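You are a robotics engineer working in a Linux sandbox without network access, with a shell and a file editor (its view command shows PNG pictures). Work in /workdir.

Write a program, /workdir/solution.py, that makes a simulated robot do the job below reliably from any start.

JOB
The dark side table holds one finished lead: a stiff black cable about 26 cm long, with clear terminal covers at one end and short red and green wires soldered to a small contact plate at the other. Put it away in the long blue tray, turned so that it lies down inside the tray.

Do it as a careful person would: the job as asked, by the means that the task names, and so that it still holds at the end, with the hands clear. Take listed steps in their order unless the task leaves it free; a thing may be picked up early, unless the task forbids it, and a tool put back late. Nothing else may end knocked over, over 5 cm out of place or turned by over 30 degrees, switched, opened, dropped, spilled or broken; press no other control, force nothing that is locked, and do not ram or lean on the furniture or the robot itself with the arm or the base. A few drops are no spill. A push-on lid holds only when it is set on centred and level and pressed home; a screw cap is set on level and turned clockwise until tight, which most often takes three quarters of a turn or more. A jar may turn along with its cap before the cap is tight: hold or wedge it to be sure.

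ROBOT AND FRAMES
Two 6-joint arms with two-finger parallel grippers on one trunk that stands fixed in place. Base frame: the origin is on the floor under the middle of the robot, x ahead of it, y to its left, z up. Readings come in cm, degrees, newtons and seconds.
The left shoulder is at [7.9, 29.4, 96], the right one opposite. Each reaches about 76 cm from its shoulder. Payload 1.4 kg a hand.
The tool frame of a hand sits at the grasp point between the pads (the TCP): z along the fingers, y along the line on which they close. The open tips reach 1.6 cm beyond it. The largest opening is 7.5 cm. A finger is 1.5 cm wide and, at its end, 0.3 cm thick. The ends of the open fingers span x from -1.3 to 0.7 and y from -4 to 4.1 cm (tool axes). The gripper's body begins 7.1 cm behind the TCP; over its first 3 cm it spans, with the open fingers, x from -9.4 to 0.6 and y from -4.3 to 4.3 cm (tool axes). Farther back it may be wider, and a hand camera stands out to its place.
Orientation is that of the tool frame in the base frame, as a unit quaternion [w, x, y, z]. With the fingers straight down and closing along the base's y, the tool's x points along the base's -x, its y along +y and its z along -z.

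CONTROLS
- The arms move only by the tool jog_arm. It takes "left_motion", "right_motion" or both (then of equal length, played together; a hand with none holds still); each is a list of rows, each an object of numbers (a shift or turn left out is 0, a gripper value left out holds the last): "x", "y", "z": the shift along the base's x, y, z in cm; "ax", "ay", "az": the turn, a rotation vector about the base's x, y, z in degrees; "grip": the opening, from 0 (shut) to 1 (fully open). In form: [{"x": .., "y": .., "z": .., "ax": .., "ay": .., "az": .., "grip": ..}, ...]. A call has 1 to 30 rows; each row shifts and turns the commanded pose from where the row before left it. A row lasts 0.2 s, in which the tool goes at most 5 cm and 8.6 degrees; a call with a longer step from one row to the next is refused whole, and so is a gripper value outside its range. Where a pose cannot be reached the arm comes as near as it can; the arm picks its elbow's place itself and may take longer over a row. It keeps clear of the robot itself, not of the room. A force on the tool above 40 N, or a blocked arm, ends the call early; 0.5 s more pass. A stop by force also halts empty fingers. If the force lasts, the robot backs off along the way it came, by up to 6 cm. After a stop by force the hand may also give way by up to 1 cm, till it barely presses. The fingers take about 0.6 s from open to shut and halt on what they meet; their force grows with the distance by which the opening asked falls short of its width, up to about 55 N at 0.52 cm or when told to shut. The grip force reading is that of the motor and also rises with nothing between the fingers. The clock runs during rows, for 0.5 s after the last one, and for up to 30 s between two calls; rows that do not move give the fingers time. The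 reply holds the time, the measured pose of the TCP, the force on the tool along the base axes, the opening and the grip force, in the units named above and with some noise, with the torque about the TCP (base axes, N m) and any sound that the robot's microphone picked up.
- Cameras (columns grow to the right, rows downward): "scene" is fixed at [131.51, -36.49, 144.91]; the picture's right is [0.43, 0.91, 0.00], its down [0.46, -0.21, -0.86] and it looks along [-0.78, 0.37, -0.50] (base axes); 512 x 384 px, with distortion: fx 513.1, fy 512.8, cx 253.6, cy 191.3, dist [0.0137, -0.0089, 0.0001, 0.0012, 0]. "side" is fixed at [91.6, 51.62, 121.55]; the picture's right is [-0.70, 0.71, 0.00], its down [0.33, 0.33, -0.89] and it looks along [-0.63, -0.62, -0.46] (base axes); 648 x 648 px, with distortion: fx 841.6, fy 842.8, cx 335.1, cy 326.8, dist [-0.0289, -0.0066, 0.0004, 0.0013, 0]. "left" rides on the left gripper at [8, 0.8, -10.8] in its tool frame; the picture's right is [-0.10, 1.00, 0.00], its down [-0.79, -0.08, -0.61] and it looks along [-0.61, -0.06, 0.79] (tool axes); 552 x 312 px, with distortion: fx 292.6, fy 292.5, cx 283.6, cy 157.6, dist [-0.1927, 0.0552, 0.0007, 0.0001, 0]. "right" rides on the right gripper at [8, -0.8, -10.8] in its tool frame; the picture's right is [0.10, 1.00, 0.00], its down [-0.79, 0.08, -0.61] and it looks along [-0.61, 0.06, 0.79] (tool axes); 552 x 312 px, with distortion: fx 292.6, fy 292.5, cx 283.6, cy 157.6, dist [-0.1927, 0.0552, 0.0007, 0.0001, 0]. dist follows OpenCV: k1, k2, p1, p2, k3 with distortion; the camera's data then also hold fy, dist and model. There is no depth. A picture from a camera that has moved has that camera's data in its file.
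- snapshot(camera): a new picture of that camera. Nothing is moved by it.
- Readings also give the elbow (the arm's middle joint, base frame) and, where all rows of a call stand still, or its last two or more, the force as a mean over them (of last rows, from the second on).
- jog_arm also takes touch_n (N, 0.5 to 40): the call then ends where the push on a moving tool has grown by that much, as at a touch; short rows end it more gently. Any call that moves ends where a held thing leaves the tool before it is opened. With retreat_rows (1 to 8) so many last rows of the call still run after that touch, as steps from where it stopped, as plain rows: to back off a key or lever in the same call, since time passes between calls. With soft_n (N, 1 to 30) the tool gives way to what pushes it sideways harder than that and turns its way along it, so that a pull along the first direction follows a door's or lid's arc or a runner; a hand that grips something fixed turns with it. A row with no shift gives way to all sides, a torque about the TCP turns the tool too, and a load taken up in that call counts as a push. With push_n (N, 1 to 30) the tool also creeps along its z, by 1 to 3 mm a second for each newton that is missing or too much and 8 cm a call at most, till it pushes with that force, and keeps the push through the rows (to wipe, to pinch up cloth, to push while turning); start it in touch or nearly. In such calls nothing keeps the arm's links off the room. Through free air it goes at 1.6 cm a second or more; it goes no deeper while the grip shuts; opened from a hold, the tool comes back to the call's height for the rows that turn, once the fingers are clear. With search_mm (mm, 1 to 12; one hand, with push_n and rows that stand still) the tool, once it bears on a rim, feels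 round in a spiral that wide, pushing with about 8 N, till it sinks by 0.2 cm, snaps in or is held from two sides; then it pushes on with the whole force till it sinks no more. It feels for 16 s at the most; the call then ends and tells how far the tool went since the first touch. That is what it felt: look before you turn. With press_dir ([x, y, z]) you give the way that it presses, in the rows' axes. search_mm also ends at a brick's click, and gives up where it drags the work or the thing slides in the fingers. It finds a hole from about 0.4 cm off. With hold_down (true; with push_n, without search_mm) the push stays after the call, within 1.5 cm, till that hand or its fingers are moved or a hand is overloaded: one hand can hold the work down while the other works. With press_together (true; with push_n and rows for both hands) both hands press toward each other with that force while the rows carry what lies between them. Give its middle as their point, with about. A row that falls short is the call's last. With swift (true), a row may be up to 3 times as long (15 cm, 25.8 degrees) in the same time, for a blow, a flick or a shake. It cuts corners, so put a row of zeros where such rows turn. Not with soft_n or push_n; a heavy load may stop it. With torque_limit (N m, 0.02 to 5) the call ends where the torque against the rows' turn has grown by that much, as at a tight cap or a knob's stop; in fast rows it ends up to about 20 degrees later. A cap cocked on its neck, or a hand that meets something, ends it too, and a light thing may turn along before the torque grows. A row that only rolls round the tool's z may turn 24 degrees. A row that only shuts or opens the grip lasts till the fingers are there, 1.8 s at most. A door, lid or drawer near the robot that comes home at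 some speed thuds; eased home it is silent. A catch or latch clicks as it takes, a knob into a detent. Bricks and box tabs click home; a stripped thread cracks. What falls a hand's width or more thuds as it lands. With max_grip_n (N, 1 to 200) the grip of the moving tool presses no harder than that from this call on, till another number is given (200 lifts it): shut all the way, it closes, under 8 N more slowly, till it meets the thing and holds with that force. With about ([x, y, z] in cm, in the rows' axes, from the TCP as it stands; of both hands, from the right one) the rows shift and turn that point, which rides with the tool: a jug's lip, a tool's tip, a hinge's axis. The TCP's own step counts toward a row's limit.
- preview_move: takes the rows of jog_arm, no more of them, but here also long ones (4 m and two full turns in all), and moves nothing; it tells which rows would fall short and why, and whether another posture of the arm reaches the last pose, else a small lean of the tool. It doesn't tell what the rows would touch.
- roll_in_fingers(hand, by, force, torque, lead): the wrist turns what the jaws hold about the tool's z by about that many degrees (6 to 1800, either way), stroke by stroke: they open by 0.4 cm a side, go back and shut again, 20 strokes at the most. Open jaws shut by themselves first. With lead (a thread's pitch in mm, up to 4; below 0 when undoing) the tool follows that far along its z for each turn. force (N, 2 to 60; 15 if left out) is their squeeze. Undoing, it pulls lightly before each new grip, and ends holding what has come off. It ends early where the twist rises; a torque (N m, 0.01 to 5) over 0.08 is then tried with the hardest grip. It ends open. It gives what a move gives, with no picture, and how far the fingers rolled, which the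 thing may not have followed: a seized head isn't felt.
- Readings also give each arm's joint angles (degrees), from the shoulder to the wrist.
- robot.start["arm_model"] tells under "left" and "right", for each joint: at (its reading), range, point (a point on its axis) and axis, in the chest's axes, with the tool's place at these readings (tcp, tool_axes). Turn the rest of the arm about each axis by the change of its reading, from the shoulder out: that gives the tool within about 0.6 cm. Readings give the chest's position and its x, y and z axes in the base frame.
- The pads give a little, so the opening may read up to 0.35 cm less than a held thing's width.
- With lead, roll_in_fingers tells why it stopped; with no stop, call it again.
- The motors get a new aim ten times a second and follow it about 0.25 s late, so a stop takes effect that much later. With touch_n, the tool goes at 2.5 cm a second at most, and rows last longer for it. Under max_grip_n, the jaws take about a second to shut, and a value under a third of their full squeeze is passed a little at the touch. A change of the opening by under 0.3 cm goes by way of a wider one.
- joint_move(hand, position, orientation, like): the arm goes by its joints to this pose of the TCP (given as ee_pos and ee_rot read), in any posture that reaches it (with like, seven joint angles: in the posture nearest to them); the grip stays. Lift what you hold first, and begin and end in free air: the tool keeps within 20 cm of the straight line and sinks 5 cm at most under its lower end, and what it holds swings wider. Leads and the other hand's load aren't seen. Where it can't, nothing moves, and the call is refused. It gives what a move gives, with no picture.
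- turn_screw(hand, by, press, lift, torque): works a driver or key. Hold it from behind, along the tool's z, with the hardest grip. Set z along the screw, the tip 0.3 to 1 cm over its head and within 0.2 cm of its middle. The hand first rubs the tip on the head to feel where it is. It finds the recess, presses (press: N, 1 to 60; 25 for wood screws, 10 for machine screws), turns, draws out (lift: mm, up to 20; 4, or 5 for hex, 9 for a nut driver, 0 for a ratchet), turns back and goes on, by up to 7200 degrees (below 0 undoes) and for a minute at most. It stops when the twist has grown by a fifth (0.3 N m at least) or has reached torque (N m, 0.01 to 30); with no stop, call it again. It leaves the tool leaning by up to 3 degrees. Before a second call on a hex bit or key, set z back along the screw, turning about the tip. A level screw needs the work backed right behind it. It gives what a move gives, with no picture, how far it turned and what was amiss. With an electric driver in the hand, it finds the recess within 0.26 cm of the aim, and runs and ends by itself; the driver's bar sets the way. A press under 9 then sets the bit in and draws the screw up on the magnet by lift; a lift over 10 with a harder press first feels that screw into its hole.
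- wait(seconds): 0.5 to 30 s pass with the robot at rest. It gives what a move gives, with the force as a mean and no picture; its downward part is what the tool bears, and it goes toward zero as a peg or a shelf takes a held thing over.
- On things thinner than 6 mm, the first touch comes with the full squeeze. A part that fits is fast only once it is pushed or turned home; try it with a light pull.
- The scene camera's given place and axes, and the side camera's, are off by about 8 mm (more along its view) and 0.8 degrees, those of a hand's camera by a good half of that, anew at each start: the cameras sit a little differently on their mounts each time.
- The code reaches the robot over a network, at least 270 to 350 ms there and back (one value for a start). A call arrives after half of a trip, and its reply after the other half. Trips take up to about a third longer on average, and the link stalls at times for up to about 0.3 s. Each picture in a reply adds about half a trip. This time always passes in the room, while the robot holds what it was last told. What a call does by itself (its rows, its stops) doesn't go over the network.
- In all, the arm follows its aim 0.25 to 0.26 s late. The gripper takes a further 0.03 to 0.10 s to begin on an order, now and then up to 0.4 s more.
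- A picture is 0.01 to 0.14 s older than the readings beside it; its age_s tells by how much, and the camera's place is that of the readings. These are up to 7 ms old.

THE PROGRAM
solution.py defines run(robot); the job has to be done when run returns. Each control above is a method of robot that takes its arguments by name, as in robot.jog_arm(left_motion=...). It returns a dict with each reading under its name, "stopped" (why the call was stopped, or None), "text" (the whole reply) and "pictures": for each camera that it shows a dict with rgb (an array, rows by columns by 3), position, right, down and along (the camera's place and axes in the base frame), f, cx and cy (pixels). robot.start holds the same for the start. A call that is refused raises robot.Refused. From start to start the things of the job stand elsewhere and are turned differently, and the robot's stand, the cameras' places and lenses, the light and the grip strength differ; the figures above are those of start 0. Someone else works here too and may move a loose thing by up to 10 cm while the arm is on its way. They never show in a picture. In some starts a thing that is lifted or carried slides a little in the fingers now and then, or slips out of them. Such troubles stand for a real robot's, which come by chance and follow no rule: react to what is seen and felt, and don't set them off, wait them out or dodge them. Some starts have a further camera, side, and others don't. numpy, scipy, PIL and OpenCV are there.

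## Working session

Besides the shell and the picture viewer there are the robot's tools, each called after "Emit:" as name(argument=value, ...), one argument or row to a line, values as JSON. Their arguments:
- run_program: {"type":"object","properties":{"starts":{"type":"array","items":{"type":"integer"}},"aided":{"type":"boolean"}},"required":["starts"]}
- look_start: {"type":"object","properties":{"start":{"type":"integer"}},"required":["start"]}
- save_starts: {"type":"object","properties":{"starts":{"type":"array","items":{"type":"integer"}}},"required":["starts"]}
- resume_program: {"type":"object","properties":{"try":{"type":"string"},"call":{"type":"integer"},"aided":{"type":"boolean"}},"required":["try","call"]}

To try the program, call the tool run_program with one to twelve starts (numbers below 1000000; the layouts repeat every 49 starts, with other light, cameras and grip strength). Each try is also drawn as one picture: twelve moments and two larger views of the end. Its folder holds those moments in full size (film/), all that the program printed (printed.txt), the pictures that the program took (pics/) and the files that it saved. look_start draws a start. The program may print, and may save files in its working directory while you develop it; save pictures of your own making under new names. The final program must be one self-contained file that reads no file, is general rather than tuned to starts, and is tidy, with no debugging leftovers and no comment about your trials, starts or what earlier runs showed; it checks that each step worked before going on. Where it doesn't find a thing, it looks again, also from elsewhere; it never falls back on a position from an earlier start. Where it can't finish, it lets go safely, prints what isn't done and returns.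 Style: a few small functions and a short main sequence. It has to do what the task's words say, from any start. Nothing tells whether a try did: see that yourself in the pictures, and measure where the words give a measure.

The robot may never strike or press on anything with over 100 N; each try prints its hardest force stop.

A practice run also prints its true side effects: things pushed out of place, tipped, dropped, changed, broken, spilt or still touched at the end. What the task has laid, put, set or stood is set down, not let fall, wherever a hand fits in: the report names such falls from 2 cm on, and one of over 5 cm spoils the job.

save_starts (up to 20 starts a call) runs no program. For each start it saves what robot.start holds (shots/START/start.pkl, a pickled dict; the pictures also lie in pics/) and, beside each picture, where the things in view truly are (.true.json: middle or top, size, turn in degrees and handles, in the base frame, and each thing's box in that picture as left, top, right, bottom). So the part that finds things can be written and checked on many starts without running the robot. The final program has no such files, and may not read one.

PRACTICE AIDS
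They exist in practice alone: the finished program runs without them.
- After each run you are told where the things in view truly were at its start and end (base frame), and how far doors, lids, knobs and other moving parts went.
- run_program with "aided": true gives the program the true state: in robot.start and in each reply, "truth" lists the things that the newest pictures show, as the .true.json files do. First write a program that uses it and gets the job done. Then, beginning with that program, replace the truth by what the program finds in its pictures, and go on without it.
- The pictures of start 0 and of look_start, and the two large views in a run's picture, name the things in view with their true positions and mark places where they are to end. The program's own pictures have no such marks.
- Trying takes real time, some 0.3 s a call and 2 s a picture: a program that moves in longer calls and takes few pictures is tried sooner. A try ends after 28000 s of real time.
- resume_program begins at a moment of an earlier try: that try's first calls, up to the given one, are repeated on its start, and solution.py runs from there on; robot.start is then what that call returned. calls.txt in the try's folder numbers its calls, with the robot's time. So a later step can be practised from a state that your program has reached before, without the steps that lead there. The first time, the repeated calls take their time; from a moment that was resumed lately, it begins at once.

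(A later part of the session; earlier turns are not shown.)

```bash
cd /workdir && cat src/a_vision.py
```

```text
"""Lay the finished lead down inside the long blue tray.

Lengths are in cm, angles in degrees. A thing's pose is [x, y, z, yaw, pitch, roll];
a hand's pose is [x, y, z, heading, lean, side], taken at the pinch between its fingertips.
"""
from itertools import product

import cv2
import numpy as np
from scipy.spatial.transform import Rotation

RNG = np.random.default_rng(0)

# The tray: its rim's outline, anticlockwise, with the outline's direction at each point.
TRAY_HALF, TRAY_HEIGHT, TRAY_FLOOR = np.array([17.1, 5.62]), 4.0, 0.4
RIM = np.array([(s * x, s * y, TRAY_HEIGHT) for s in (1, -1) for x, y in
                [*product(np.linspace(-15.3, 15.3, 20), [-TRAY_HALF[1]]),
                 *product([TRAY_HALF[0]], np.linspace(-3.8, 3.8, 10))]])
RIM_WAY = np.repeat([[1, 0, 0], [0, 1, 0], [-1, 0, 0], [0, -1, 0]], [20, 10, 20, 10], 0)

# The lead: its centre line about its middle, from the terminal covers to the contact plate.
LEAD_LINE = np.array([[-12.7, -1.45, 0.7], [-10.2, -1.0, 0.8], [-9, -0.93, 0.5], [-7, -0.56, 0.38],
                      [-5, -0.25, 0.22], [-3, -0.04, 0.1], [-1, 0.04, 0.02], [1, -0.05, 0],
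                      [3, -0.23, 0.03], [5, -0.45, 0.15], [7.5, -0.67, 0.45], [8.2, -0.7, 0.7],
                      [11, -0.92, 1.2], [12.7, -1.0, 1.1]])
LEAD_ROLLS = (0, -120)
CABLE_RADIUS = 0.3
CABLE_X = np.linspace(-9.3, 7.4, 22)
WIRE_X = np.array([-10.6, -10.0, 8.1, 8.7, 9.4, 10.1, 10.7])
END_X = np.array([11.4, 12.0])

# The robot: places on the hand are in tool axes.
HANDS = ("right", "left")
ARM_BASE = {"left": np.array([6.0, 30, 96]), "right": np.array([6.0, -30, 96])}
PARKED = {"left": np.array([28.0, 42, 100, 0, 0, 0]), "right": np.array([26.0, -24, 100, 0, 0, 0])}
UPPER_ARM, FOREARM, WRIST_LINK = 26.4, 25.22, 7.4
WRIST = np.array([-4.4, 0, -16.63])
PINCH = np.array([0.2, 0, 1.3])
FINGER = np.array([[0.7, 0, 1.6], [0.7, 0.3, 1.6], [-1.3, 0, 1.6], [-9.4, 0, -7.1], [0.6, 2.6, -6.2], [0.6, 2.6, -9]])
FINGER_EDGES = np.array([[0, 0, -1], [-1.2, 0, -1]])
PALM = np.array([[0.6, y, z] for y in (-4.3, 4.3) for z in (-6.8, -9.5)])
FULL_OPENING = 7.5

# The table top's middle, and how high above it the hands work.
TABLE = np.array([55.0, -5, 76, 0, 0, 0])
HOVER_HEIGHTS, CARRY_HEIGHT, CLEAR_HEIGHT, LOOK_HEIGHT = (7.5, 3.5), 6.0, 12.0, 21.0
UP = np.array([0, 0, 1.0, 0, 0, 0])
FLAT = np.array([1, 1, 0, 1, 0, 0])
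ATTEMPTS = 8


class Setback(Exception):
    """A step did not work, and the job has to be taken up again from a fresh look."""


def expect(condition, trouble):
    if not condition:
        raise Setback(trouble)


# ------------------------------------------------------------------ geometry

def wrap(angle, span=360):
    return (angle + span / 2) % span - span / 2


def rotations(order, angles):
    matrices = Rotation.from_euler(order, angles.reshape(-1, 3), degrees=True).as_matrix()
    return matrices.reshape(angles.shape + (3,))


def placed(points, pose):
    """A thing's points in the base frame, for one pose or many."""
    return points @ rotations("ZYX", pose[..., 3:]).swapaxes(-1, -2) + pose[..., None, :3]


def seen_from(pose, points):
    return (points - pose[:3]) @ rotations("ZYX", pose[3:])


def lead_points(x):
    return np.stack([np.interp(x, LEAD_LINE[:, 0], column) for column in LEAD_LINE.T], -1)


def tool_axes(pose):
    return rotations("ZXY", pose[..., [3, 5, 4]] * [1, 1, -1] + [0, 0, 180])


def beyond_rim(tray, points):
    """How far points lie outside the tray's rim, seen from above; below 0 within it."""
    over = np.abs(seen_from(tray, points)[..., :2]) - TRAY_HALF
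    return np.linalg.norm(over.clip(0), axis=-1) + over.max(-1).clip(max=0)


def resting(leads, tray):
    """These poses at the height and pitch at which the table, the tray's floor or its rim bears the lead."""
    x, slopes = np.linspace(-12.5, 12.5, 26), np.linspace(-0.4, 0.4, 21)
    out = beyond_rim(tray, placed(lead_points(x), leads * [1, 1, 1, 1, 0, 1]))
    ground = np.interp(out, [-1.0, -0.7, 0.2, 0.5], [TRAY_FLOOR, TRAY_HEIGHT, TRAY_HEIGHT, 0])
    heights = np.array([(ground - slope * x).max(1) for slope in slopes])
    return np.c_[leads[:, :2], tray[2] + CABLE_RADIUS + heights.min(0), leads[:, 3],
                 -np.degrees(slopes[heights.argmin(0)]), leads[:, 5]]


def lies_in_tray(lead, tray):
    points = placed(LEAD_LINE, lead)
    return beyond_rim(tray, points).max() < 0 and points[:, 2].max() < tray[2] + TRAY_HEIGHT - 0.6


# ------------------------------------------------------------------ pictures

def project(pic, points):
    """Pixel columns, rows and pixels per cm of points in the base frame."""
    axes = np.array([pic["right"], pic["down"], pic["along"]], np.float32)
    x, y, depth = np.moveaxis((points - pic["position"]).astype(np.float32) @ axes.T, -1, 0)
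    depth = np.maximum(depth, 0.1)
    x, y = x / depth, y / depth
    k1, k2, p1, p2, k3 = map(float, pic.get("dist", np.zeros(5)))
    r = np.minimum(x * x + y * y, 2.5)
    bend = 1 + r * (k1 + r * (k2 + r * k3))
    u = pic["cx"] + pic["f"] * (x * bend + 2 * p1 * x * y + p2 * (r + 2 * x * x))
    v = pic["cy"] + pic.get("fy", pic["f"]) * (y * bend + 2 * p2 * x * y + p1 * (r + 2 * y * y))
    return u, v, pic["f"] / depth


def rays(pic, pixels):
    lens = np.array([[pic["f"], 0, pic["cx"]], [0, pic.get("fy", pic["f"]), pic["cy"]], [0, 0, 1]])
    flat = cv2.undistortPoints(pixels[:, None].astype(float), lens, pic.get("dist"))[:, 0]
    return flat @ [pic["right"], pic["down"]] + pic["along"]


def anchored(pic, seen, tray):
    """The camera's place and axes, corrected so that the tray seen in the picture stands at this pose."""
    turn = rotations("ZYX", tray[3:]) @ rotations("ZYX", seen[3:]).T
    axes = {key: turn @ pic[key] for key in ("right", "down", "along")}
    return {**axes, "position": tray[:3] + turn @ (pic["position"] - seen[:3])}


def finger_mask(pic, pose, opening):
    """The pixels on and next to the fingers in their own camera's picture."""
    mask = np.zeros(pic["rgb"].shape[:2], np.uint8)
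    finger = FINGER + [0, opening / 2, 0]
    for part in (finger, finger * [1, -1, 1], PALM):
        u, v, _ = project(pic, pose[:3] + (part - PINCH) @ tool_axes(pose).T)
        cv2.fillConvexPoly(mask, cv2.convexHull(np.c_[u, v].astype(np.int32)), 1)
    return cv2.dilate(mask, np.ones((17, 17))) > 0


def colours(pic):
    return cv2.split(cv2.GaussianBlur(pic["rgb"].astype(np.float32), (0, 0), 0.65))


def across(pic, layer, poses, points, ways, offsets):
    """A layer's values at offsets (cm, px) across a line on a thing; NaN outside the picture."""
    both = project(pic, placed(np.r_[points, points + 0.3 * ways], poses))
    (u, u2), (v, v2), (scale, _) = (np.split(c, 2, -1) for c in both)
    length = np.hypot(u2 - u, v2 - v) + 1e-6
    du, dv = (v - v2) / length, (u2 - u) / length
    return [cv2.remap(layer, u + (cm * scale + px) * du, v + (cm * scale + px) * dv, cv2.INTER_LINEAR,
                      borderValue=np.nan) for cm, px in offsets]


def evolve(score, poses, jitter, rounds=25, keep=40, brood=300):
    """Improve a set of poses by differential evolution. Gives the best ones, best first."""
    values = score(poses)
    for n in range(rounds):
        best = np.argsort(-values)[:keep]
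        a, b, c = poses[RNG.choice(best, (3, brood))]
        young = a + 0.6 * (b - c) + RNG.normal(size=a.shape) * jitter * 0.87 ** n
        poses, values = np.r_[poses[best], young], np.r_[values[best], score(young)]
    return poses[np.argsort(-values)[:keep]]


def tray_layer(pic):
    """How much each pixel has of the tray's blue; NaN on the fingers."""
    red, _, blue = colours(pic)
    layer = np.minimum(blue, 3 * (blue - red)).clip(0)
    layer /= max(np.percentile(layer, 99.5), 100)
    layer[pic.get("fingers", False)] = np.nan
    return layer


def rim_evidence(pic, layer, poses, slack):
    inner, outer = across(pic, layer, poses, RIM, RIM_WAY, [(-slack, -1.2), (slack, 1.2)])
    return np.nan_to_num((inner - outer).clip(0, 0.6) - 0.3 * (outer > 0.7) - 0.3 * (inner < 0.2))


def fit_tray(pics, guess, doubt, least_share):
    """The tray's pose, sought about a guess, or None if less than that share of its rim shows."""
    layers = [tray_layer(pic) for pic in pics]

    def edges(poses, slack=0.0):
        return np.array([rim_evidence(pic, layer, poses, slack) for pic, layer in zip(pics, layers)])

    def score(slack):
        return lambda poses: edges(poses, slack).mean((0, 2)) - 0.003 * (((poses - guess) / doubt) ** 2).sum(1)

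    poses = guess + RNG.normal(size=(20000, 6)) * doubt * RNG.choice([0.3, 1], (20000, 1))
    jitter = np.minimum(np.divide(doubt, 2), [0.6, 0.6, 0.5, 2, 1.5, 1.5])
    poses = evolve(score(0.4), poses, jitter, rounds=8, keep=100, brood=800)
    pose = evolve(score(0.0), np.r_[poses, [guess]], jitter, rounds=30)[0]
    share = (edges(pose[None]) > 0.15).any(0).mean()
    note("tray fit", len(pics), pose, share, edges(np.array([pose, guess])).mean((0, 2)) * 100)  # DEV
    return pose if share > least_share else None


def lead_layers(pic):
    """How black each pixel is, not counting the tray's dark blue, and how much it has of the wires' red or green."""
    r, g, b = colours(pic)
    grey = (r + g + b) / 3
    colour = np.maximum(r - 2 * g + np.minimum(g, b), np.minimum(g - r, 2.5 * (g - b))).clip(0)
    return -np.log(grey + 10) - 2 * (b - r - 8).clip(0) / (grey + 10), colour / (cv2.GaussianBlur(grey, (0, 0), 4) + 30)


def ridge(pic, layer, poses, x, half_width=CABLE_RADIUS):
    """How far a layer stands out from both sides at places x along the lead."""
    points = lead_points(x)
    offsets = [(-half_width - 0.3, -1.5), (half_width + 0.3, 1.5)] + [(k * half_width, 0) for k in (-0.6, 0, 0.6)]
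    left, right, *middle = across(pic, layer, poses, points, lead_points(x + 1) - points, offsets)
    return np.nan_to_num(np.max(middle, 0) - np.maximum(left, right))


def lead_evidence(pic, layers, poses):
    """How much shows at these poses of the black cable, of the coloured wires, and of covers and plate."""
    dark, colour = layers
    cable = np.tanh(ridge(pic, dark, poses, CABLE_X) / 0.35).clip(-0.2).mean(1)
    tint = np.tanh(ridge(pic, colour, poses, np.r_[CABLE_X[[0, -2, -1]], WIRE_X]) / 0.25).clip(0)
    ends = np.c_[ridge(pic, -dark, poses, -END_X, 1.1), ridge(pic, dark, poses, END_X, 1.3)]
    return cable, tint[:, 3:].mean(1) - 0.3 * tint[:, :3].mean(1), np.tanh(ends / 0.5).mean(1)


def lead_seeds(pic, tray, roll):
    """Resting poses that have one of their wire ends on a coloured spot of the picture."""
    spots = cv2.morphologyEx(lead_layers(pic)[1], cv2.MORPH_TOPHAT, np.ones((15, 15)))
    spots = cv2.GaussianBlur(spots, (0, 0), 1)
    v, u = np.nonzero(spots == cv2.dilate(spots, np.ones((9, 9))))
    way = rays(pic, np.c_[u, v][np.argsort(-spots[v, u])])
    low, high = (pic["position"] + way * (tray[2] + z - pic["position"][2]) / np.minimum(way[:, 2:], -1e-3)
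                 for z in (1.2, TRAY_HEIGHT + 1.2))
    ends = np.r_[low[np.linalg.norm((low - TABLE[:3])[:, :2], axis=1) < 45][:20], high[beyond_rim(tray, high) < 9][:6]]
    turns = np.array([[0, 0, 0, yaw, 0, roll] for yaw in np.arange(0, 360, 2.5)])
    offsets = placed(lead_points([-10.2, 9.4]), turns).swapaxes(0, 1)
    seeds = [np.c_[end - offset, turns[:, 3:]] for offset in offsets for end in ends]
    return resting(np.reshape(seeds, (-1, 6)), tray)


def fit_lead(pics, groups, oddness):
    """The best pose that grows from these groups of seeds, and how much shows there of cable and wires."""
    layers = [lead_layers(pic) for pic in pics]

    def evidence(poses):
        return np.array([lead_evidence(pic, both, poses) for pic, both in zip(pics, layers)]).T

    def score(poses):
        each = [1, 1, 0.3] @ evidence(poses)
        return (each.max(1) + each.mean(1)) / 2 - 0.02 * oddness(poses)

    poses = np.array([evolve(score, seeds, [0.5, 0.5, 0.2, 2, 0.7, 8])[0] for seeds in groups])
    pose = poses[np.argmax(score(poses))]
    note("lead fit", pose, (evidence(pose[None])[0].T * 100).round().tolist())  # DEV
    return pose, *evidence(pose[None])[0, :2].max(1)


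def find_lead(pics, tray):
    """The lead's pose, wherever it has come to rest, or None."""
    def rests(poses):
        both = np.array([poses * [1, 1, 0, 1, 0, 1] + (tray[2] + CABLE_RADIUS) * UP, resting(poses, tray)])
        return both, (((poses - both) / [1, 1, 0.8, 1, 2, 1]) ** 2).sum(2) + [[0], [2]]

    def oddness(poses):
        return rests(poses)[1].min(0) + (((poses[:, 5:] - LEAD_ROLLS) / 25) ** 2).min(1)

    groups = [lead_seeds(pic, tray, roll) for pic in pics for roll in LEAD_ROLLS]
    groups = [seeds for seeds in groups if len(seeds)]
    if not groups:
        return None
    pose, cable, wires = fit_lead(pics, groups, oddness)
    both, gaps = rests(pose[None])
    pose = both[gaps.argmin(), 0]
    return pose if cable > 0.5 and wires > (0.15 if lies_in_tray(pose, tray) else 0.4) else None


def follow_lead(pics, guess, doubt):
    """The lead's pose near a guess, and how much shows of cable and wires. The doubt is in the guess's axes."""
    def oddness(poses):
        return ((np.c_[seen_from(guess * FLAT, poses[:, :3] * [1, 1, 0])[:, :2], (poses - guess)[:, 2:]] / doubt) ** 2).sum(1)

    steps = RNG.normal(size=(15000, 6)) * doubt
    steps[:, :3] = placed(steps[:, :3], guess * [0, 0, 0, 1, 0, 0])
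    return fit_lead(pics, [guess + steps], oddness)
```

```bash
cd /workdir && cat src/b_plan.py
```

```text
# ------------------------------------------------------------------ planning

# A grip is (place along the lead, which of its ends the hand faces, lean toward that end).
GRIPS = np.array(list(product(np.arange(-7, 7.0), (1, -1), (-10, -5, 0, 5, 10, 15, 20, 24, 28, 32))))
GRIP_COST = ((GRIPS[:, 0] / 3) ** 2 + (np.abs(GRIPS[:, 0] + 0.5) - 4.5).clip(0) ** 2
             + (GRIPS[:, 2] / 15) ** 2 + (np.abs(GRIPS[:, 2] - 10) - 14).clip(0) ** 2 / 16)
SIDES = np.array([0, -5, 5, -10, 10, -15, 15, -20, 20])
EASY_SIDE_TO_PICK, EASY_SIDE_TO_PUT = 7, 12
STOPOVER_COST = 6.0


def unwound(hand, heading):
    """The heading as the wrist reaches it without passing its stop."""
    ahead = -ARM_BASE[hand][1]
    return ahead + wrap(heading - ahead)


def reach_left(hand, poses):
    """How many cm of stretch the arm has to spare at these poses; below 0 also near a wrist joint's stop."""
    axes = tool_axes(poses)
    x, y, z = np.moveaxis(poses[..., :3] - ARM_BASE[hand] + axes @ (WRIST - PINCH), -1, 0)
    swing = np.arctan2(y, x)[..., None]
    outward = np.cos(swing) * axes[..., 0, :] + np.sin(swing) * axes[..., 1, :]
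    sideways = np.cos(swing) * axes[..., 1, :] - np.sin(swing) * axes[..., 0, :]
    pitch = np.arctan2(outward[..., 2], -axes[..., 2, 2])
    out, up = np.hypot(x, y) - 2 - WRIST_LINK * np.sin(pitch), z + WRIST_LINK * np.cos(pitch)
    span = np.hypot(out, up)
    fold = np.arccos(((span ** 2 + FOREARM ** 2 - UPPER_ARM ** 2) / (2 * span * FOREARM)).clip(-1, 1))
    bend = 76.2 + np.degrees(np.arctan2(up, out) - fold - pitch)
    roll = np.degrees(np.arctan2(sideways[..., 0], sideways[..., 1]))
    return np.min([UPPER_ARM + FOREARM - span, (88 - np.abs(bend)) / 4, (118 - np.abs(roll)) / 8], 0)


def room_at(tray, poses):
    """How far from the tray's wall the fingers' middle passes its rim, with their tips on the ground."""
    edges = FINGER_EDGES @ tool_axes(poses).swapaxes(-1, -2)
    tips = beyond_rim(tray, poses[..., None, :3]) + 0.3
    shafts = beyond_rim(tray, poses[..., None, :3] + edges / edges[..., 2:] * TRAY_HEIGHT) + 0.3
    return np.minimum(shafts * np.sign(tips), np.abs(tips) + 1).min(-1)


def pinches(hand, leads, grips):
    """The hand's pose, with no lean to the side, for each of these lead poses and each grip."""
    leads, (x, facing, lean) = np.atleast_2d(leads), np.atleast_2d(grips).T
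    way = placed(lead_points(x + facing) - lead_points(x - facing), leads) - leads[:, None, :3]
    heading = unwound(hand, np.degrees(np.arctan2(way[..., 1], way[..., 0])))
    return np.dstack([placed(lead_points(x), leads), heading, lean - facing * leads[:, 4:5], 0 * heading])


def holds(hand, leads, grips, tray, easy_side):
    """The pinches, leant to the side as far as the arm needs it, and their costs."""
    upright = pinches(hand, leads, grips)
    poses = upright[..., None, :] + np.outer(SIDES, [0, 0, 0, 0, 0, 1])
    spare = np.minimum(reach_left(hand, poses), reach_left(hand, poses + CARRY_HEIGHT * UP))
    cost = (SIDES / easy_side) ** 2 + (2 - spare).clip(0) ** 2 + np.where(spare < 0.4, np.inf, 0)
    cost += 3 * (4.2 - room_at(tray, poses)).clip(0) ** 2
    upright[..., 5] = SIDES[cost.argmin(-1)]
    return upright, cost.min(-1)


def tray_goals(lead, tray):
    """Poses of the lead on the tray's floor, and their costs."""
    bow = placed(lead_points([-12.0, 12.0]), lead * [0, 0, 0, 0, 0, 1])[:, 1].mean() / 2
    options = np.array(list(product((0, 180), np.arange(-2, 2.1, 0.5))))
    points = [(shift, bow if flip else -bow, TRAY_FLOOR + CABLE_RADIUS) for flip, shift in options]
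    turns = [(tray[3] + flip, 0, lead[5]) for flip, _ in options]
    return np.c_[placed(np.array(points), tray), turns], 1.5 * options[:, 1] ** 2


def stopovers(lead, tray):
    """Poses of the lead on the table between where it lies and where the tray stands, clear of the tray."""
    spots = [a + share * (b - a) for a in placed(lead_points([-5.0, 0, 5]), lead)[:, :2]
             for b in placed(np.array([[-7.0, 0, 0], [0, 0, 0]]), tray)[:, :2] for share in (0.15, 0.3, 0.45)]
    poses = np.array([[*spot, tray[2] + CABLE_RADIUS, tray[3] + turn, 0, lead[5]]
                      for spot in spots for turn in range(0, 360, 20)])
    return poses[beyond_rim(tray, placed(LEAD_LINE, poses)).min(1) > 3]


def best_put(hand, grips, tray, goals, goal_cost):
    """For each grip, the hand's pose at the best of these goals, and its cost."""
    poses, cost = holds(hand, goals, grips, tray, EASY_SIDE_TO_PUT)
    cost += goal_cost[:, None]
    return poses[cost.argmin(0), np.arange(cost.shape[1])], cost.min(0)


def plan(lead, tray, tried):
    """The cheapest way to bring the lead to the tray, by preference with a hand and facing not yet tried.

    Gives (hand, grip, pose to pick at, pose at a stopover on the table or None).
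    """
    to_tray = {hand: best_put(hand, GRIPS, tray, *tray_goals(lead, tray)) for hand in HANDS}
    picks = {hand: [part[0] for part in holds(hand, lead, GRIPS, tray, EASY_SIDE_TO_PICK)] for hand in HANDS}

    def cheapest(puts):
        totals = {hand: GRIP_COST + picks[hand][1] + puts[hand][1] + ((puts[hand][0] - picks[hand][0])[:, 3] / 90) ** 2
                  + [2 * tried.count((hand, facing)) for facing in GRIPS[:, 1]] for hand in HANDS}
        hand = min(HANDS, key=lambda h: totals[h].min())
        best = totals[hand].argmin()
        return totals[hand][best], hand, GRIPS[best], picks[hand][0][best], puts[hand][0][best]

    cost, hand, grip, pick, _ = cheapest(to_tray)
    note("plan direct", cost, hand, grip, pick, _)  # DEV
    stops = stopovers(lead, tray)
    if cost > 2 * STOPOVER_COST and len(stops):
        onward = [GRIP_COST + holds(h, stops, GRIPS, tray, EASY_SIDE_TO_PICK)[1] + to_tray[h][1] for h in HANDS]
        onward = np.min(onward, (0, 2)) + STOPOVER_COST
        detour, *steps = cheapest({h: best_put(h, GRIPS, tray, stops, onward) for h in HANDS})
        note("plan detour", detour, *steps)  # DEV
        if detour < cost:
            return steps
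    expect(np.isfinite(cost), "the lead or the tray is out of reach")
    return hand, grip, pick, None


def viewpoint(hand, target, heading):
    """A pose from which the hand's camera overlooks the target, facing as near that heading as it can."""
    turn, lean, side, extra = np.array(list(product(range(-90, 91, 15), range(0, 51, 5), SIDES[:5], (0, 4, 8)))).T
    heading = unwound(hand, heading + turn)
    back = 13 + 0.25 * lean + extra
    poses = np.c_[target[0] - back * np.cos(np.radians(heading)), target[1] - back * np.sin(np.radians(heading)),
                  np.full(len(back), TABLE[2] + LOOK_HEIGHT), heading, lean, side]
    cost = (turn / 20) ** 2 + (lean / 15) ** 2 + (side / 7) ** 2 + (extra / 4) ** 2
    cost += 100 * (1 - reach_left(hand, poses)).clip(0) + 10 * (22 - poses[:, 0]).clip(0)
    return poses[cost.argmin()]
```

```bash
cd /workdir && cat src/c_act.py; cat src/z_dev.py; cat build.py; cat inj_slip.py; cat nt.sh; ls
```

```text
# ------------------------------------------------------------------ moving

class Rig:
    """The robot, its latest readings, and what the pictures have told so far."""

    def __init__(self, robot):
        self.robot, self.reading = robot, robot.start
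        self.aim = {hand: self.pose(hand) for hand in HANDS}
        self.fixed_cameras = {name: {} for name in ("scene", "side") if name in robot.start["pictures"]}
        self.tray = None
        self.tried = []

    def pose(self, hand):
        w, x, y, z = self.reading[hand + "_ee_rot"]
        turn = Rotation.from_quat([x, y, z, w])
        heading, side, tip = (turn * Rotation.from_euler("y", np.pi)).as_euler("ZXY", degrees=True)
        return np.r_[self.reading[hand + "_ee_pos"] + turn.apply(PINCH), unwound(hand, heading), -tip, side]

    def opening(self, hand):
        return self.reading[hand + "_opening"]

    def holding(self, hand):
        return 0.2 < self.opening(hand) < 1.6

    def jog(self, hand, rows):
        """Play the rows; False if they were refused or cut short."""
        for first in range(0, len(rows), 30):
            try:
                self.reading = self.robot.jog_arm(**{hand + "_motion": rows[first:first + 30]})
            except self.robot.Refused:
                return False
            if self.reading["stopped"]:
                return False
        return True

    def picture(self, camera):
        pic = self.robot.snapshot(camera=camera)["pictures"][camera]
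        if camera in HANDS:
            return {**pic, "fingers": finger_mask(pic, self.pose(camera), self.opening(camera))}
        return pic


def move(rig, hand, goal, speed=3.0, opening=None):
    """Take the hand's aim to a pose in a straight line, at so many cm a row. False if it is held up."""
    way = goal - rig.aim[hand]
    count = 1 + int(1.6 * max(np.linalg.norm(way[:3]) / speed, np.linalg.norm(way[3:]) / 7))
    path = rig.aim[hand] + np.outer(1 - np.cos(np.linspace(0, np.pi, count + 1)), way) / 2
    axes = tool_axes(path)
    turns = Rotation.from_matrix(axes[1:] @ axes[:-1].swapaxes(1, 2)).as_rotvec(degrees=True)
    steps = np.c_[np.diff(path[:, :3] - axes @ PINCH, axis=0), turns]
    rows = [dict(zip(("x", "y", "z", "ax", "ay", "az"), step.tolist())) for step in steps]
    if opening is not None:
        rows[0]["grip"] = float(opening / FULL_OPENING)
    done = rig.jog(hand, rows) and np.linalg.norm((rig.pose(hand) - goal)[:3]) < 4
    rig.aim[hand] = goal if done else rig.pose(hand)
    note("move", hand, goal, "err", rig.pose(hand) - goal, rig.reading["stopped"], rig.opening(hand))  # DEV
    return done


def set_opening(rig, hand, opening):
    rig.jog(hand, [{"grip": opening / FULL_OPENING}])


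def touch_down(rig, hand, pose):
    """Sink onto a pose in small steps till the hand no longer follows. False if it doesn't end near the pose."""
    if move(rig, hand, pose + 1.5 * UP, speed=1.2):
        miss = (pose - rig.pose(hand)) * [1, 1, 0, 0, 0, 0]
        if np.linalg.norm(miss) > 0.5:
            move(rig, hand, rig.aim[hand] + miss)
    while rig.pose(hand)[2] > pose[2] - 2.5:
        before = rig.pose(hand)[2]
        done = move(rig, hand, rig.aim[hand] - 0.6 * UP)
        now = rig.pose(hand)[2]
        if not done or now - rig.aim[hand][2] > 1.2 + 4 * max(before - now - 0.2, 0):
            break
    note("touch", rig.pose(hand) - pose, rig.opening(hand))  # DEV
    return np.all(np.abs(rig.pose(hand) - pose)[:3] < [1.5, 1.5, 2.5])


def let_go(rig, hand):
    """Ease off, so that the fingers drag nothing along, and open them a little."""
    move(rig, hand, rig.aim[hand] + (rig.pose(hand) - rig.aim[hand] + 0.9) * UP)
    check(rig, hand)  # DEV
    set_opening(rig, hand, 2.2)


def rise(rig, hand):
    """Take a low hand up, clear of the tray and the lead."""
    pose = rig.aim[hand]
    height = TABLE[2] + CLEAR_HEIGHT - pose[2]
    if height > 1:
        home = ARM_BASE[hand][:2] - pose[:2]
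        move(rig, hand, pose + height * np.r_[0.15 * home / np.linalg.norm(home), 1, 0, 0, 0], speed=2)


def park(rig, hands=HANDS):
    for hand in hands:
        if np.linalg.norm((rig.pose(hand) - PARKED[hand])[:3]) > 3:
            rise(rig, hand)
            move(rig, hand, PARKED[hand])


def overlook(rig, hand, target, heading):
    """Bring this hand high over the target, with the other one out of its way."""
    park(rig, set(HANDS) - {hand})
    rise(rig, hand)
    move(rig, hand, viewpoint(hand, target, heading), opening=FULL_OPENING)


# ------------------------------------------------------------------ looking

def locate_tray(rig):
    """Find the tray with no guess at its place, and correct the fixed cameras' places by it."""
    park(rig)
    for camera in [*rig.fixed_cameras, *HANDS]:
        if camera in HANDS:
            overlook(rig, camera, TABLE, -ARM_BASE[camera][1])
        seen = fit_tray([rig.picture(camera)], TABLE, [14, 14, 1.2, 60, 0.8, 0.8], 0.5)
        if seen is not None:
            break
    expect(seen is not None, "the tray was not found")
    rig.tray = seen * FLAT + TABLE * UP
    for camera in rig.fixed_cameras:
        pic = rig.picture(camera)
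        seen = fit_tray([pic], rig.tray, [2, 2, 1.5, 1.5, 1, 1], 0.3)
        rig.fixed_cameras[camera] = anchored(pic, rig.tray if seen is None else seen, rig.tray)


def fixed_views(rig):
    """New pictures from the fixed cameras. Follows the tray in them, in case it has been moved."""
    pics = [{**rig.picture(camera), **place} for camera, place in rig.fixed_cameras.items()]
    seen = fit_tray(pics, rig.tray, [5, 5, 0.01, 10, 0.01, 0.01], 0.25)
    if seen is not None:
        rig.tray = seen * FLAT + TABLE * UP
    return pics


def match_to_arm(rig, hand, seen):
    """Shift the tray and the fixed cameras, so that the arm's readings bring the hand to what they show."""
    pinch = rig.pose(hand)[None, :3]
    shift = (pinch - placed(seen_from(seen, pinch), rig.tray))[0] * [1, 1, 0]
    note("match", shift, (seen - rig.tray)[3:])  # DEV
    rig.tray[:3] += shift
    for place in rig.fixed_cameras.values():
        place["position"] = place["position"] + shift


def survey(rig):
    """Where the lead is, by the fixed cameras together with a hand's, from one place after another."""
    if rig.tray is None:
        locate_tray(rig)
    outlooks = [("right", rig.tray, wrap(rig.tray[3] - 30, 180) + 30), ("left", TABLE, -30), ("right", TABLE, 30)]
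    for count, (hand, target, heading) in enumerate(outlooks):
        overlook(rig, hand, target, heading)
        pics, pic = fixed_views(rig), rig.picture(hand)
        seen = fit_tray([pic], rig.tray, [3, 3, 1.5, 3.5, 3.5, 3.5], 0.4)
        if seen is not None and count == 0:
            match_to_arm(rig, hand, seen)
        pics = [{**fixed, **place} for fixed, place in zip(pics, rig.fixed_cameras.values())]
        lead = find_lead(pics + [pic if seen is None else {**pic, **anchored(pic, seen, rig.tray)}], rig.tray)
        note("survey", lead, rig.tray)  # DEV
        if lead is not None:
            return lead
    raise Setback("the lead was not found")


def tray_under(rig, hand):
    """The tray's pose, set sideways and turned to where the hand sees it right below; None if it doesn't."""
    seen = fit_tray([rig.picture(hand)], rig.tray, [2, 2, 1, 3, 3, 3], 0.2)
    if seen is None:
        return None
    pinch, turn = rig.pose(hand)[:3], seen * [0, 0, 0, 1, 0, 0]
    offset = placed(np.array([[seen_from(rig.tray, pinch)[0], seen_from(seen, pinch)[1], 0]]), turn)[0]
    return np.r_[pinch[:2] - offset[:2], TABLE[2], turn[3:]]


def grip_as_seen(pics, hand, pose, lead, grip):
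    """The grip, with the place along the lead at which the pictures show the hand at this pose to hold it."""
    guess = lead * [0, 0, 0, 0, 0, 1]
    guess[3] = pose[3] - pinches(hand, guess, grip)[0, 0, 3]
    guess[:3] = pose[:3] - pinches(hand, guess, grip)[0, 0, :3]
    seen, cable, wires = follow_lead(pics, guess, [3, 0.7, 0.7, 3, 2, 15])
    note("held", seen - guess, seen_from(seen, pose[:3]), grip, cable, wires)  # DEV
    return np.r_[seen_from(seen, pose[:3])[0], grip[1:]] if cable > 0.3 and wires > 0.3 else grip


# ------------------------------------------------------------------ the job

def line_up_with_cable(rig, hand, lead, grip, pose):
    """Bring the open fingers down over the cable, steered by the hand's camera. Gives the pose to pinch at."""
    overlook(rig, hand, lead, pose[3])
    opening = np.clip(2 * room_at(rig.tray, pose) - 5, 2.2, 4.2)
    seen = lead
    for height in HOVER_HEIGHTS:
        expect(move(rig, hand, pose + height * UP, speed=2, opening=opening), "the hand was held up over the lead")
        now = find_lead(fixed_views(rig), rig.tray)
        expect(now is None or np.linalg.norm((now - lead)[:2]) < 2.5, "the lead was moved")
        seen, cable, _ = follow_lead([rig.picture(hand)], seen, [1.6, 2, 0.9, 3, 3, 15])
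        expect(cable > 0.4, "the lead did not show under the hand")
        nearest = np.r_[seen_from(seen, pose[:3])[0], grip[1:]]
        note("hover", (pinches(hand, seen, nearest)[0, 0] - pose), nearest, cable)  # DEV
        pose = pose + (pinches(hand, seen, nearest)[0, 0] - pose) * FLAT
    return pose


def pinch_cable(rig, hand, pose):
    """Feel for the ground under the cable and shut the fingers. Gives how much too high the arm reads there."""
    ground = TABLE[2] + CABLE_RADIUS + TRAY_FLOOR * (beyond_rim(rig.tray, pose[:3]) < 0)
    expect(touch_down(rig, hand, np.r_[pose[:2], ground, pose[3:]]), "the fingers did not get down to the cable")
    excess = rig.pose(hand)[2] - ground
    if pose[2] > ground + 0.5:
        move(rig, hand, pose + (excess + 0.8) * UP, speed=1.2)
    rig.picture(hand)  # DEV
    set_opening(rig, hand, 0)
    note("shut", rig.opening(hand), rig.pose(hand))  # DEV
    return excess


def carry(rig, hand, pose, speed=2.0):
    done = move(rig, hand, pose, speed)
    expect(rig.holding(hand), "the lead slipped out of the fingers")
    expect(done, "the hand was held up with the lead")


def line_up_with_tray(rig, hand, lead, grip, excess):
    """Carry the lead to where it is seen to hang over the tray's floor. Gives the pose to lay it down at."""
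    tray, in_sight = rig.tray, False
    for _ in range(6):
        (pose,), (cost,) = best_put(hand, grip, tray, *tray_goals(lead, tray))
        expect(np.isfinite(cost), "the tray is out of reach")
        miss = pose - rig.pose(hand)
        note("put", pose, cost, miss, in_sight)  # DEV
        if in_sight and np.linalg.norm(miss[:2]) < 1.5 and abs(miss[3]) < 8:
            return pose
        carry(rig, hand, pose + (CARRY_HEIGHT + excess) * UP)
        pics, under = fixed_views(rig), tray_under(rig, hand)
        in_sight = under is not None
        tray = under if in_sight else rig.tray
        pics = [{**pic, **anchored(pic, rig.tray, tray)} for pic in pics]
        grip = grip_as_seen(pics, hand, rig.pose(hand) - excess * UP, lead, grip)
    raise Setback("the lead could not be lined up with the tray")


def move_lead(rig, lead):
    """Lay the lead into the tray, or down at a stopover if no hand reaches both. Failing that, put it back."""
    hand, grip, origin, stopover = plan(lead, rig.tray, rig.tried)
    rig.tried.append((hand, grip[1]))
    origin = line_up_with_cable(rig, hand, lead, grip, origin)
    excess = pinch_cable(rig, hand, origin)
    lifted = np.r_[origin[:2], origin[2] + excess + CARRY_HEIGHT + 1, origin[3], grip[2], origin[5]]
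    try:
        expect(rig.holding(hand), "the fingers missed the cable")
        carry(rig, hand, lifted, speed=1.2)
        check(rig, hand)  # DEV
        if stopover is None:
            pose = line_up_with_tray(rig, hand, lead, grip, excess)
        else:
            pose = stopover
            carry(rig, hand, pose + (CARRY_HEIGHT + excess) * UP)
        landed = touch_down(rig, hand, pose + excess * UP)
        expect(landed and rig.holding(hand), "the lead did not come down as it should")
    except Setback:
        if rig.holding(hand):
            move(rig, hand, rig.aim[hand] + (lifted - rig.aim[hand]) * UP, speed=1.2)
            move(rig, hand, lifted, speed=2)
            touch_down(rig, hand, origin + excess * UP)
        raise
    finally:
        let_go(rig, hand)


def put_away(rig):
    """Work till the lead has been set down in the tray and is seen there. Gives None then, else the trouble."""
    set_down = False
    for _ in range(ATTEMPTS):
        try:
            lead = survey(rig)
            if lies_in_tray(lead, rig.tray):
                if set_down:
                    return None
                if room_at(rig.tray, pinches("right", lead, GRIPS)).max() < 2.2:
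                    return "it fell into the tray, too near the wall to be taken up again"
            set_down = False
            move_lead(rig, lead)
            set_down, trouble = True, "it was not seen to lie in the tray"
        except Setback as setback:
            note("SETBACK", str(setback))  # DEV
            trouble, rig.tray = setback, None
    return trouble


def run(robot):
    rig = Rig(robot)
    trouble = put_away(rig)
    park(rig)
    print(f"Not done: laying the lead down in the tray; {trouble}." if trouble else "The lead lies in the tray.")


import pickle as _pk, time as _tm
np.set_printoptions(precision=1, suppress=True, linewidth=200)
_LOG = []; _OUT = []
def note(*a):
    _OUT.append(" ".join(f"{x:.2f}" if isinstance(x, (float, np.floating)) else (np.array2string(x, precision=2) if isinstance(x, np.ndarray) and x.size == 1 else str(x)) for x in a))
    _LOG.append(("note", a))
def check(rig, hand):
    if "truth" in rig.robot.start: rig.picture("scene")
class _Rec:
    def __init__(s, r):
        s.r = r; s.Refused = r.Refused; s.start = dict(r.start); s.prev = None; s.n = 0
        if globals().get("_NOSIDE"): s.start["pictures"] = {k: v for k, v in r.start["pictures"].items() if k != "side"}
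    def __getattr__(s, name):
        def f(**k):
            r = getattr(s.r, name)(**k); s.n += 1
            _LOG.append((name, k, r))
            if r.get("stopped"): note("STOPPED", s.n, r["stopped"])
            for line in r["text"].splitlines():
                if "sound" in line or "heard" in line: note("SOUND", s.n, line)
            if name == "snapshot" and "truth" in r:
                th = {t["name"]: t for t in r["truth"]}
                now = [(t["centre"], t["yaw"], t["tilt"]) if t else None for t in (th.get("soldered lead"), th.get("blue finished-work tray"))]
                if now != s.prev and (now[0] or now[1]): note("   TRUTH", s.n, *now); s.prev = now
            return r
        return f
_run = run
def run(robot):
    try:
        _run(_Rec(robot))
    finally:
        open("notes.txt", "w").write("\n".join(_OUT) + "\n")
        _pk.dump(_LOG, open("log.pkl", "wb"))
import sys
s=''.join(open('src/'+f).read() for f in('a_vision.py','b_plan.py','c_act.py'))
if sys.argv[1]=='final':
    s=''.join(l for l in s.splitlines(True) if '# DEV' not in l)
else:
    s+=open('src/z_dev.py').read()
    for extra in sys.argv[2:]: s+='\n'+(open(extra).read() if extra.endswith('.py') else extra)+'\n'
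open('solution.py','w').write(s);compile(s,'solution.py','exec');print(len(s.splitlines()),'lines')
_carry = carry; _dropped = []
def carry(rig, hand, pose, speed=2.0):
    if speed == 2.0 and not _dropped:
        seed = int(abs(rig.robot.start["pictures"]["scene"]["position"]).sum() * 1000)
        f = np.random.default_rng(seed).uniform(*_RANGE); _dropped.append(f)
        move(rig, hand, rig.aim[hand] + f * (pose - rig.aim[hand]), 2.0)
        set_opening(rig, hand, 2.0); note("INJECT drop", f); rig.robot.wait(seconds=1); set_opening(rig, hand, 0)
        check(rig, hand)
        expect(rig.holding(hand), "the lead slipped out of the fingers")
    _carry(rig, hand, pose, speed)
#!/bin/bash
# compact notes
for r in "$@"; do echo "== $r"; grep -v -E '^(move|tray fit|lead fit)' runs/$r/notes.txt | cut -c1-200; done
a1.py
a2.py
build.py
cmd.py
data.py
draw.py
inj_slip.py
kin.py
logs.py
m.png
m1.png
m2.png
m3.png
mont.py
nt.sh
o0.pkl
o1.txt
o2.txt
o30.pkl
p.out
pics
prof.py
reach.py
runs
shots
showlog.py
solution.py
src
src_v1
src_v2
src_v3
start0
t1.py
t1s.py
t2.py
t3.py
t4.py
t5.py
t5_0.pkl
t5_0.txt
t5_1.pkl
t5_1.txt
t6.py
t6_0.txt
t6_1.txt
t7.py
t8.py
t9.py
tab.py
vis.py
vis0.py
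z.py
```

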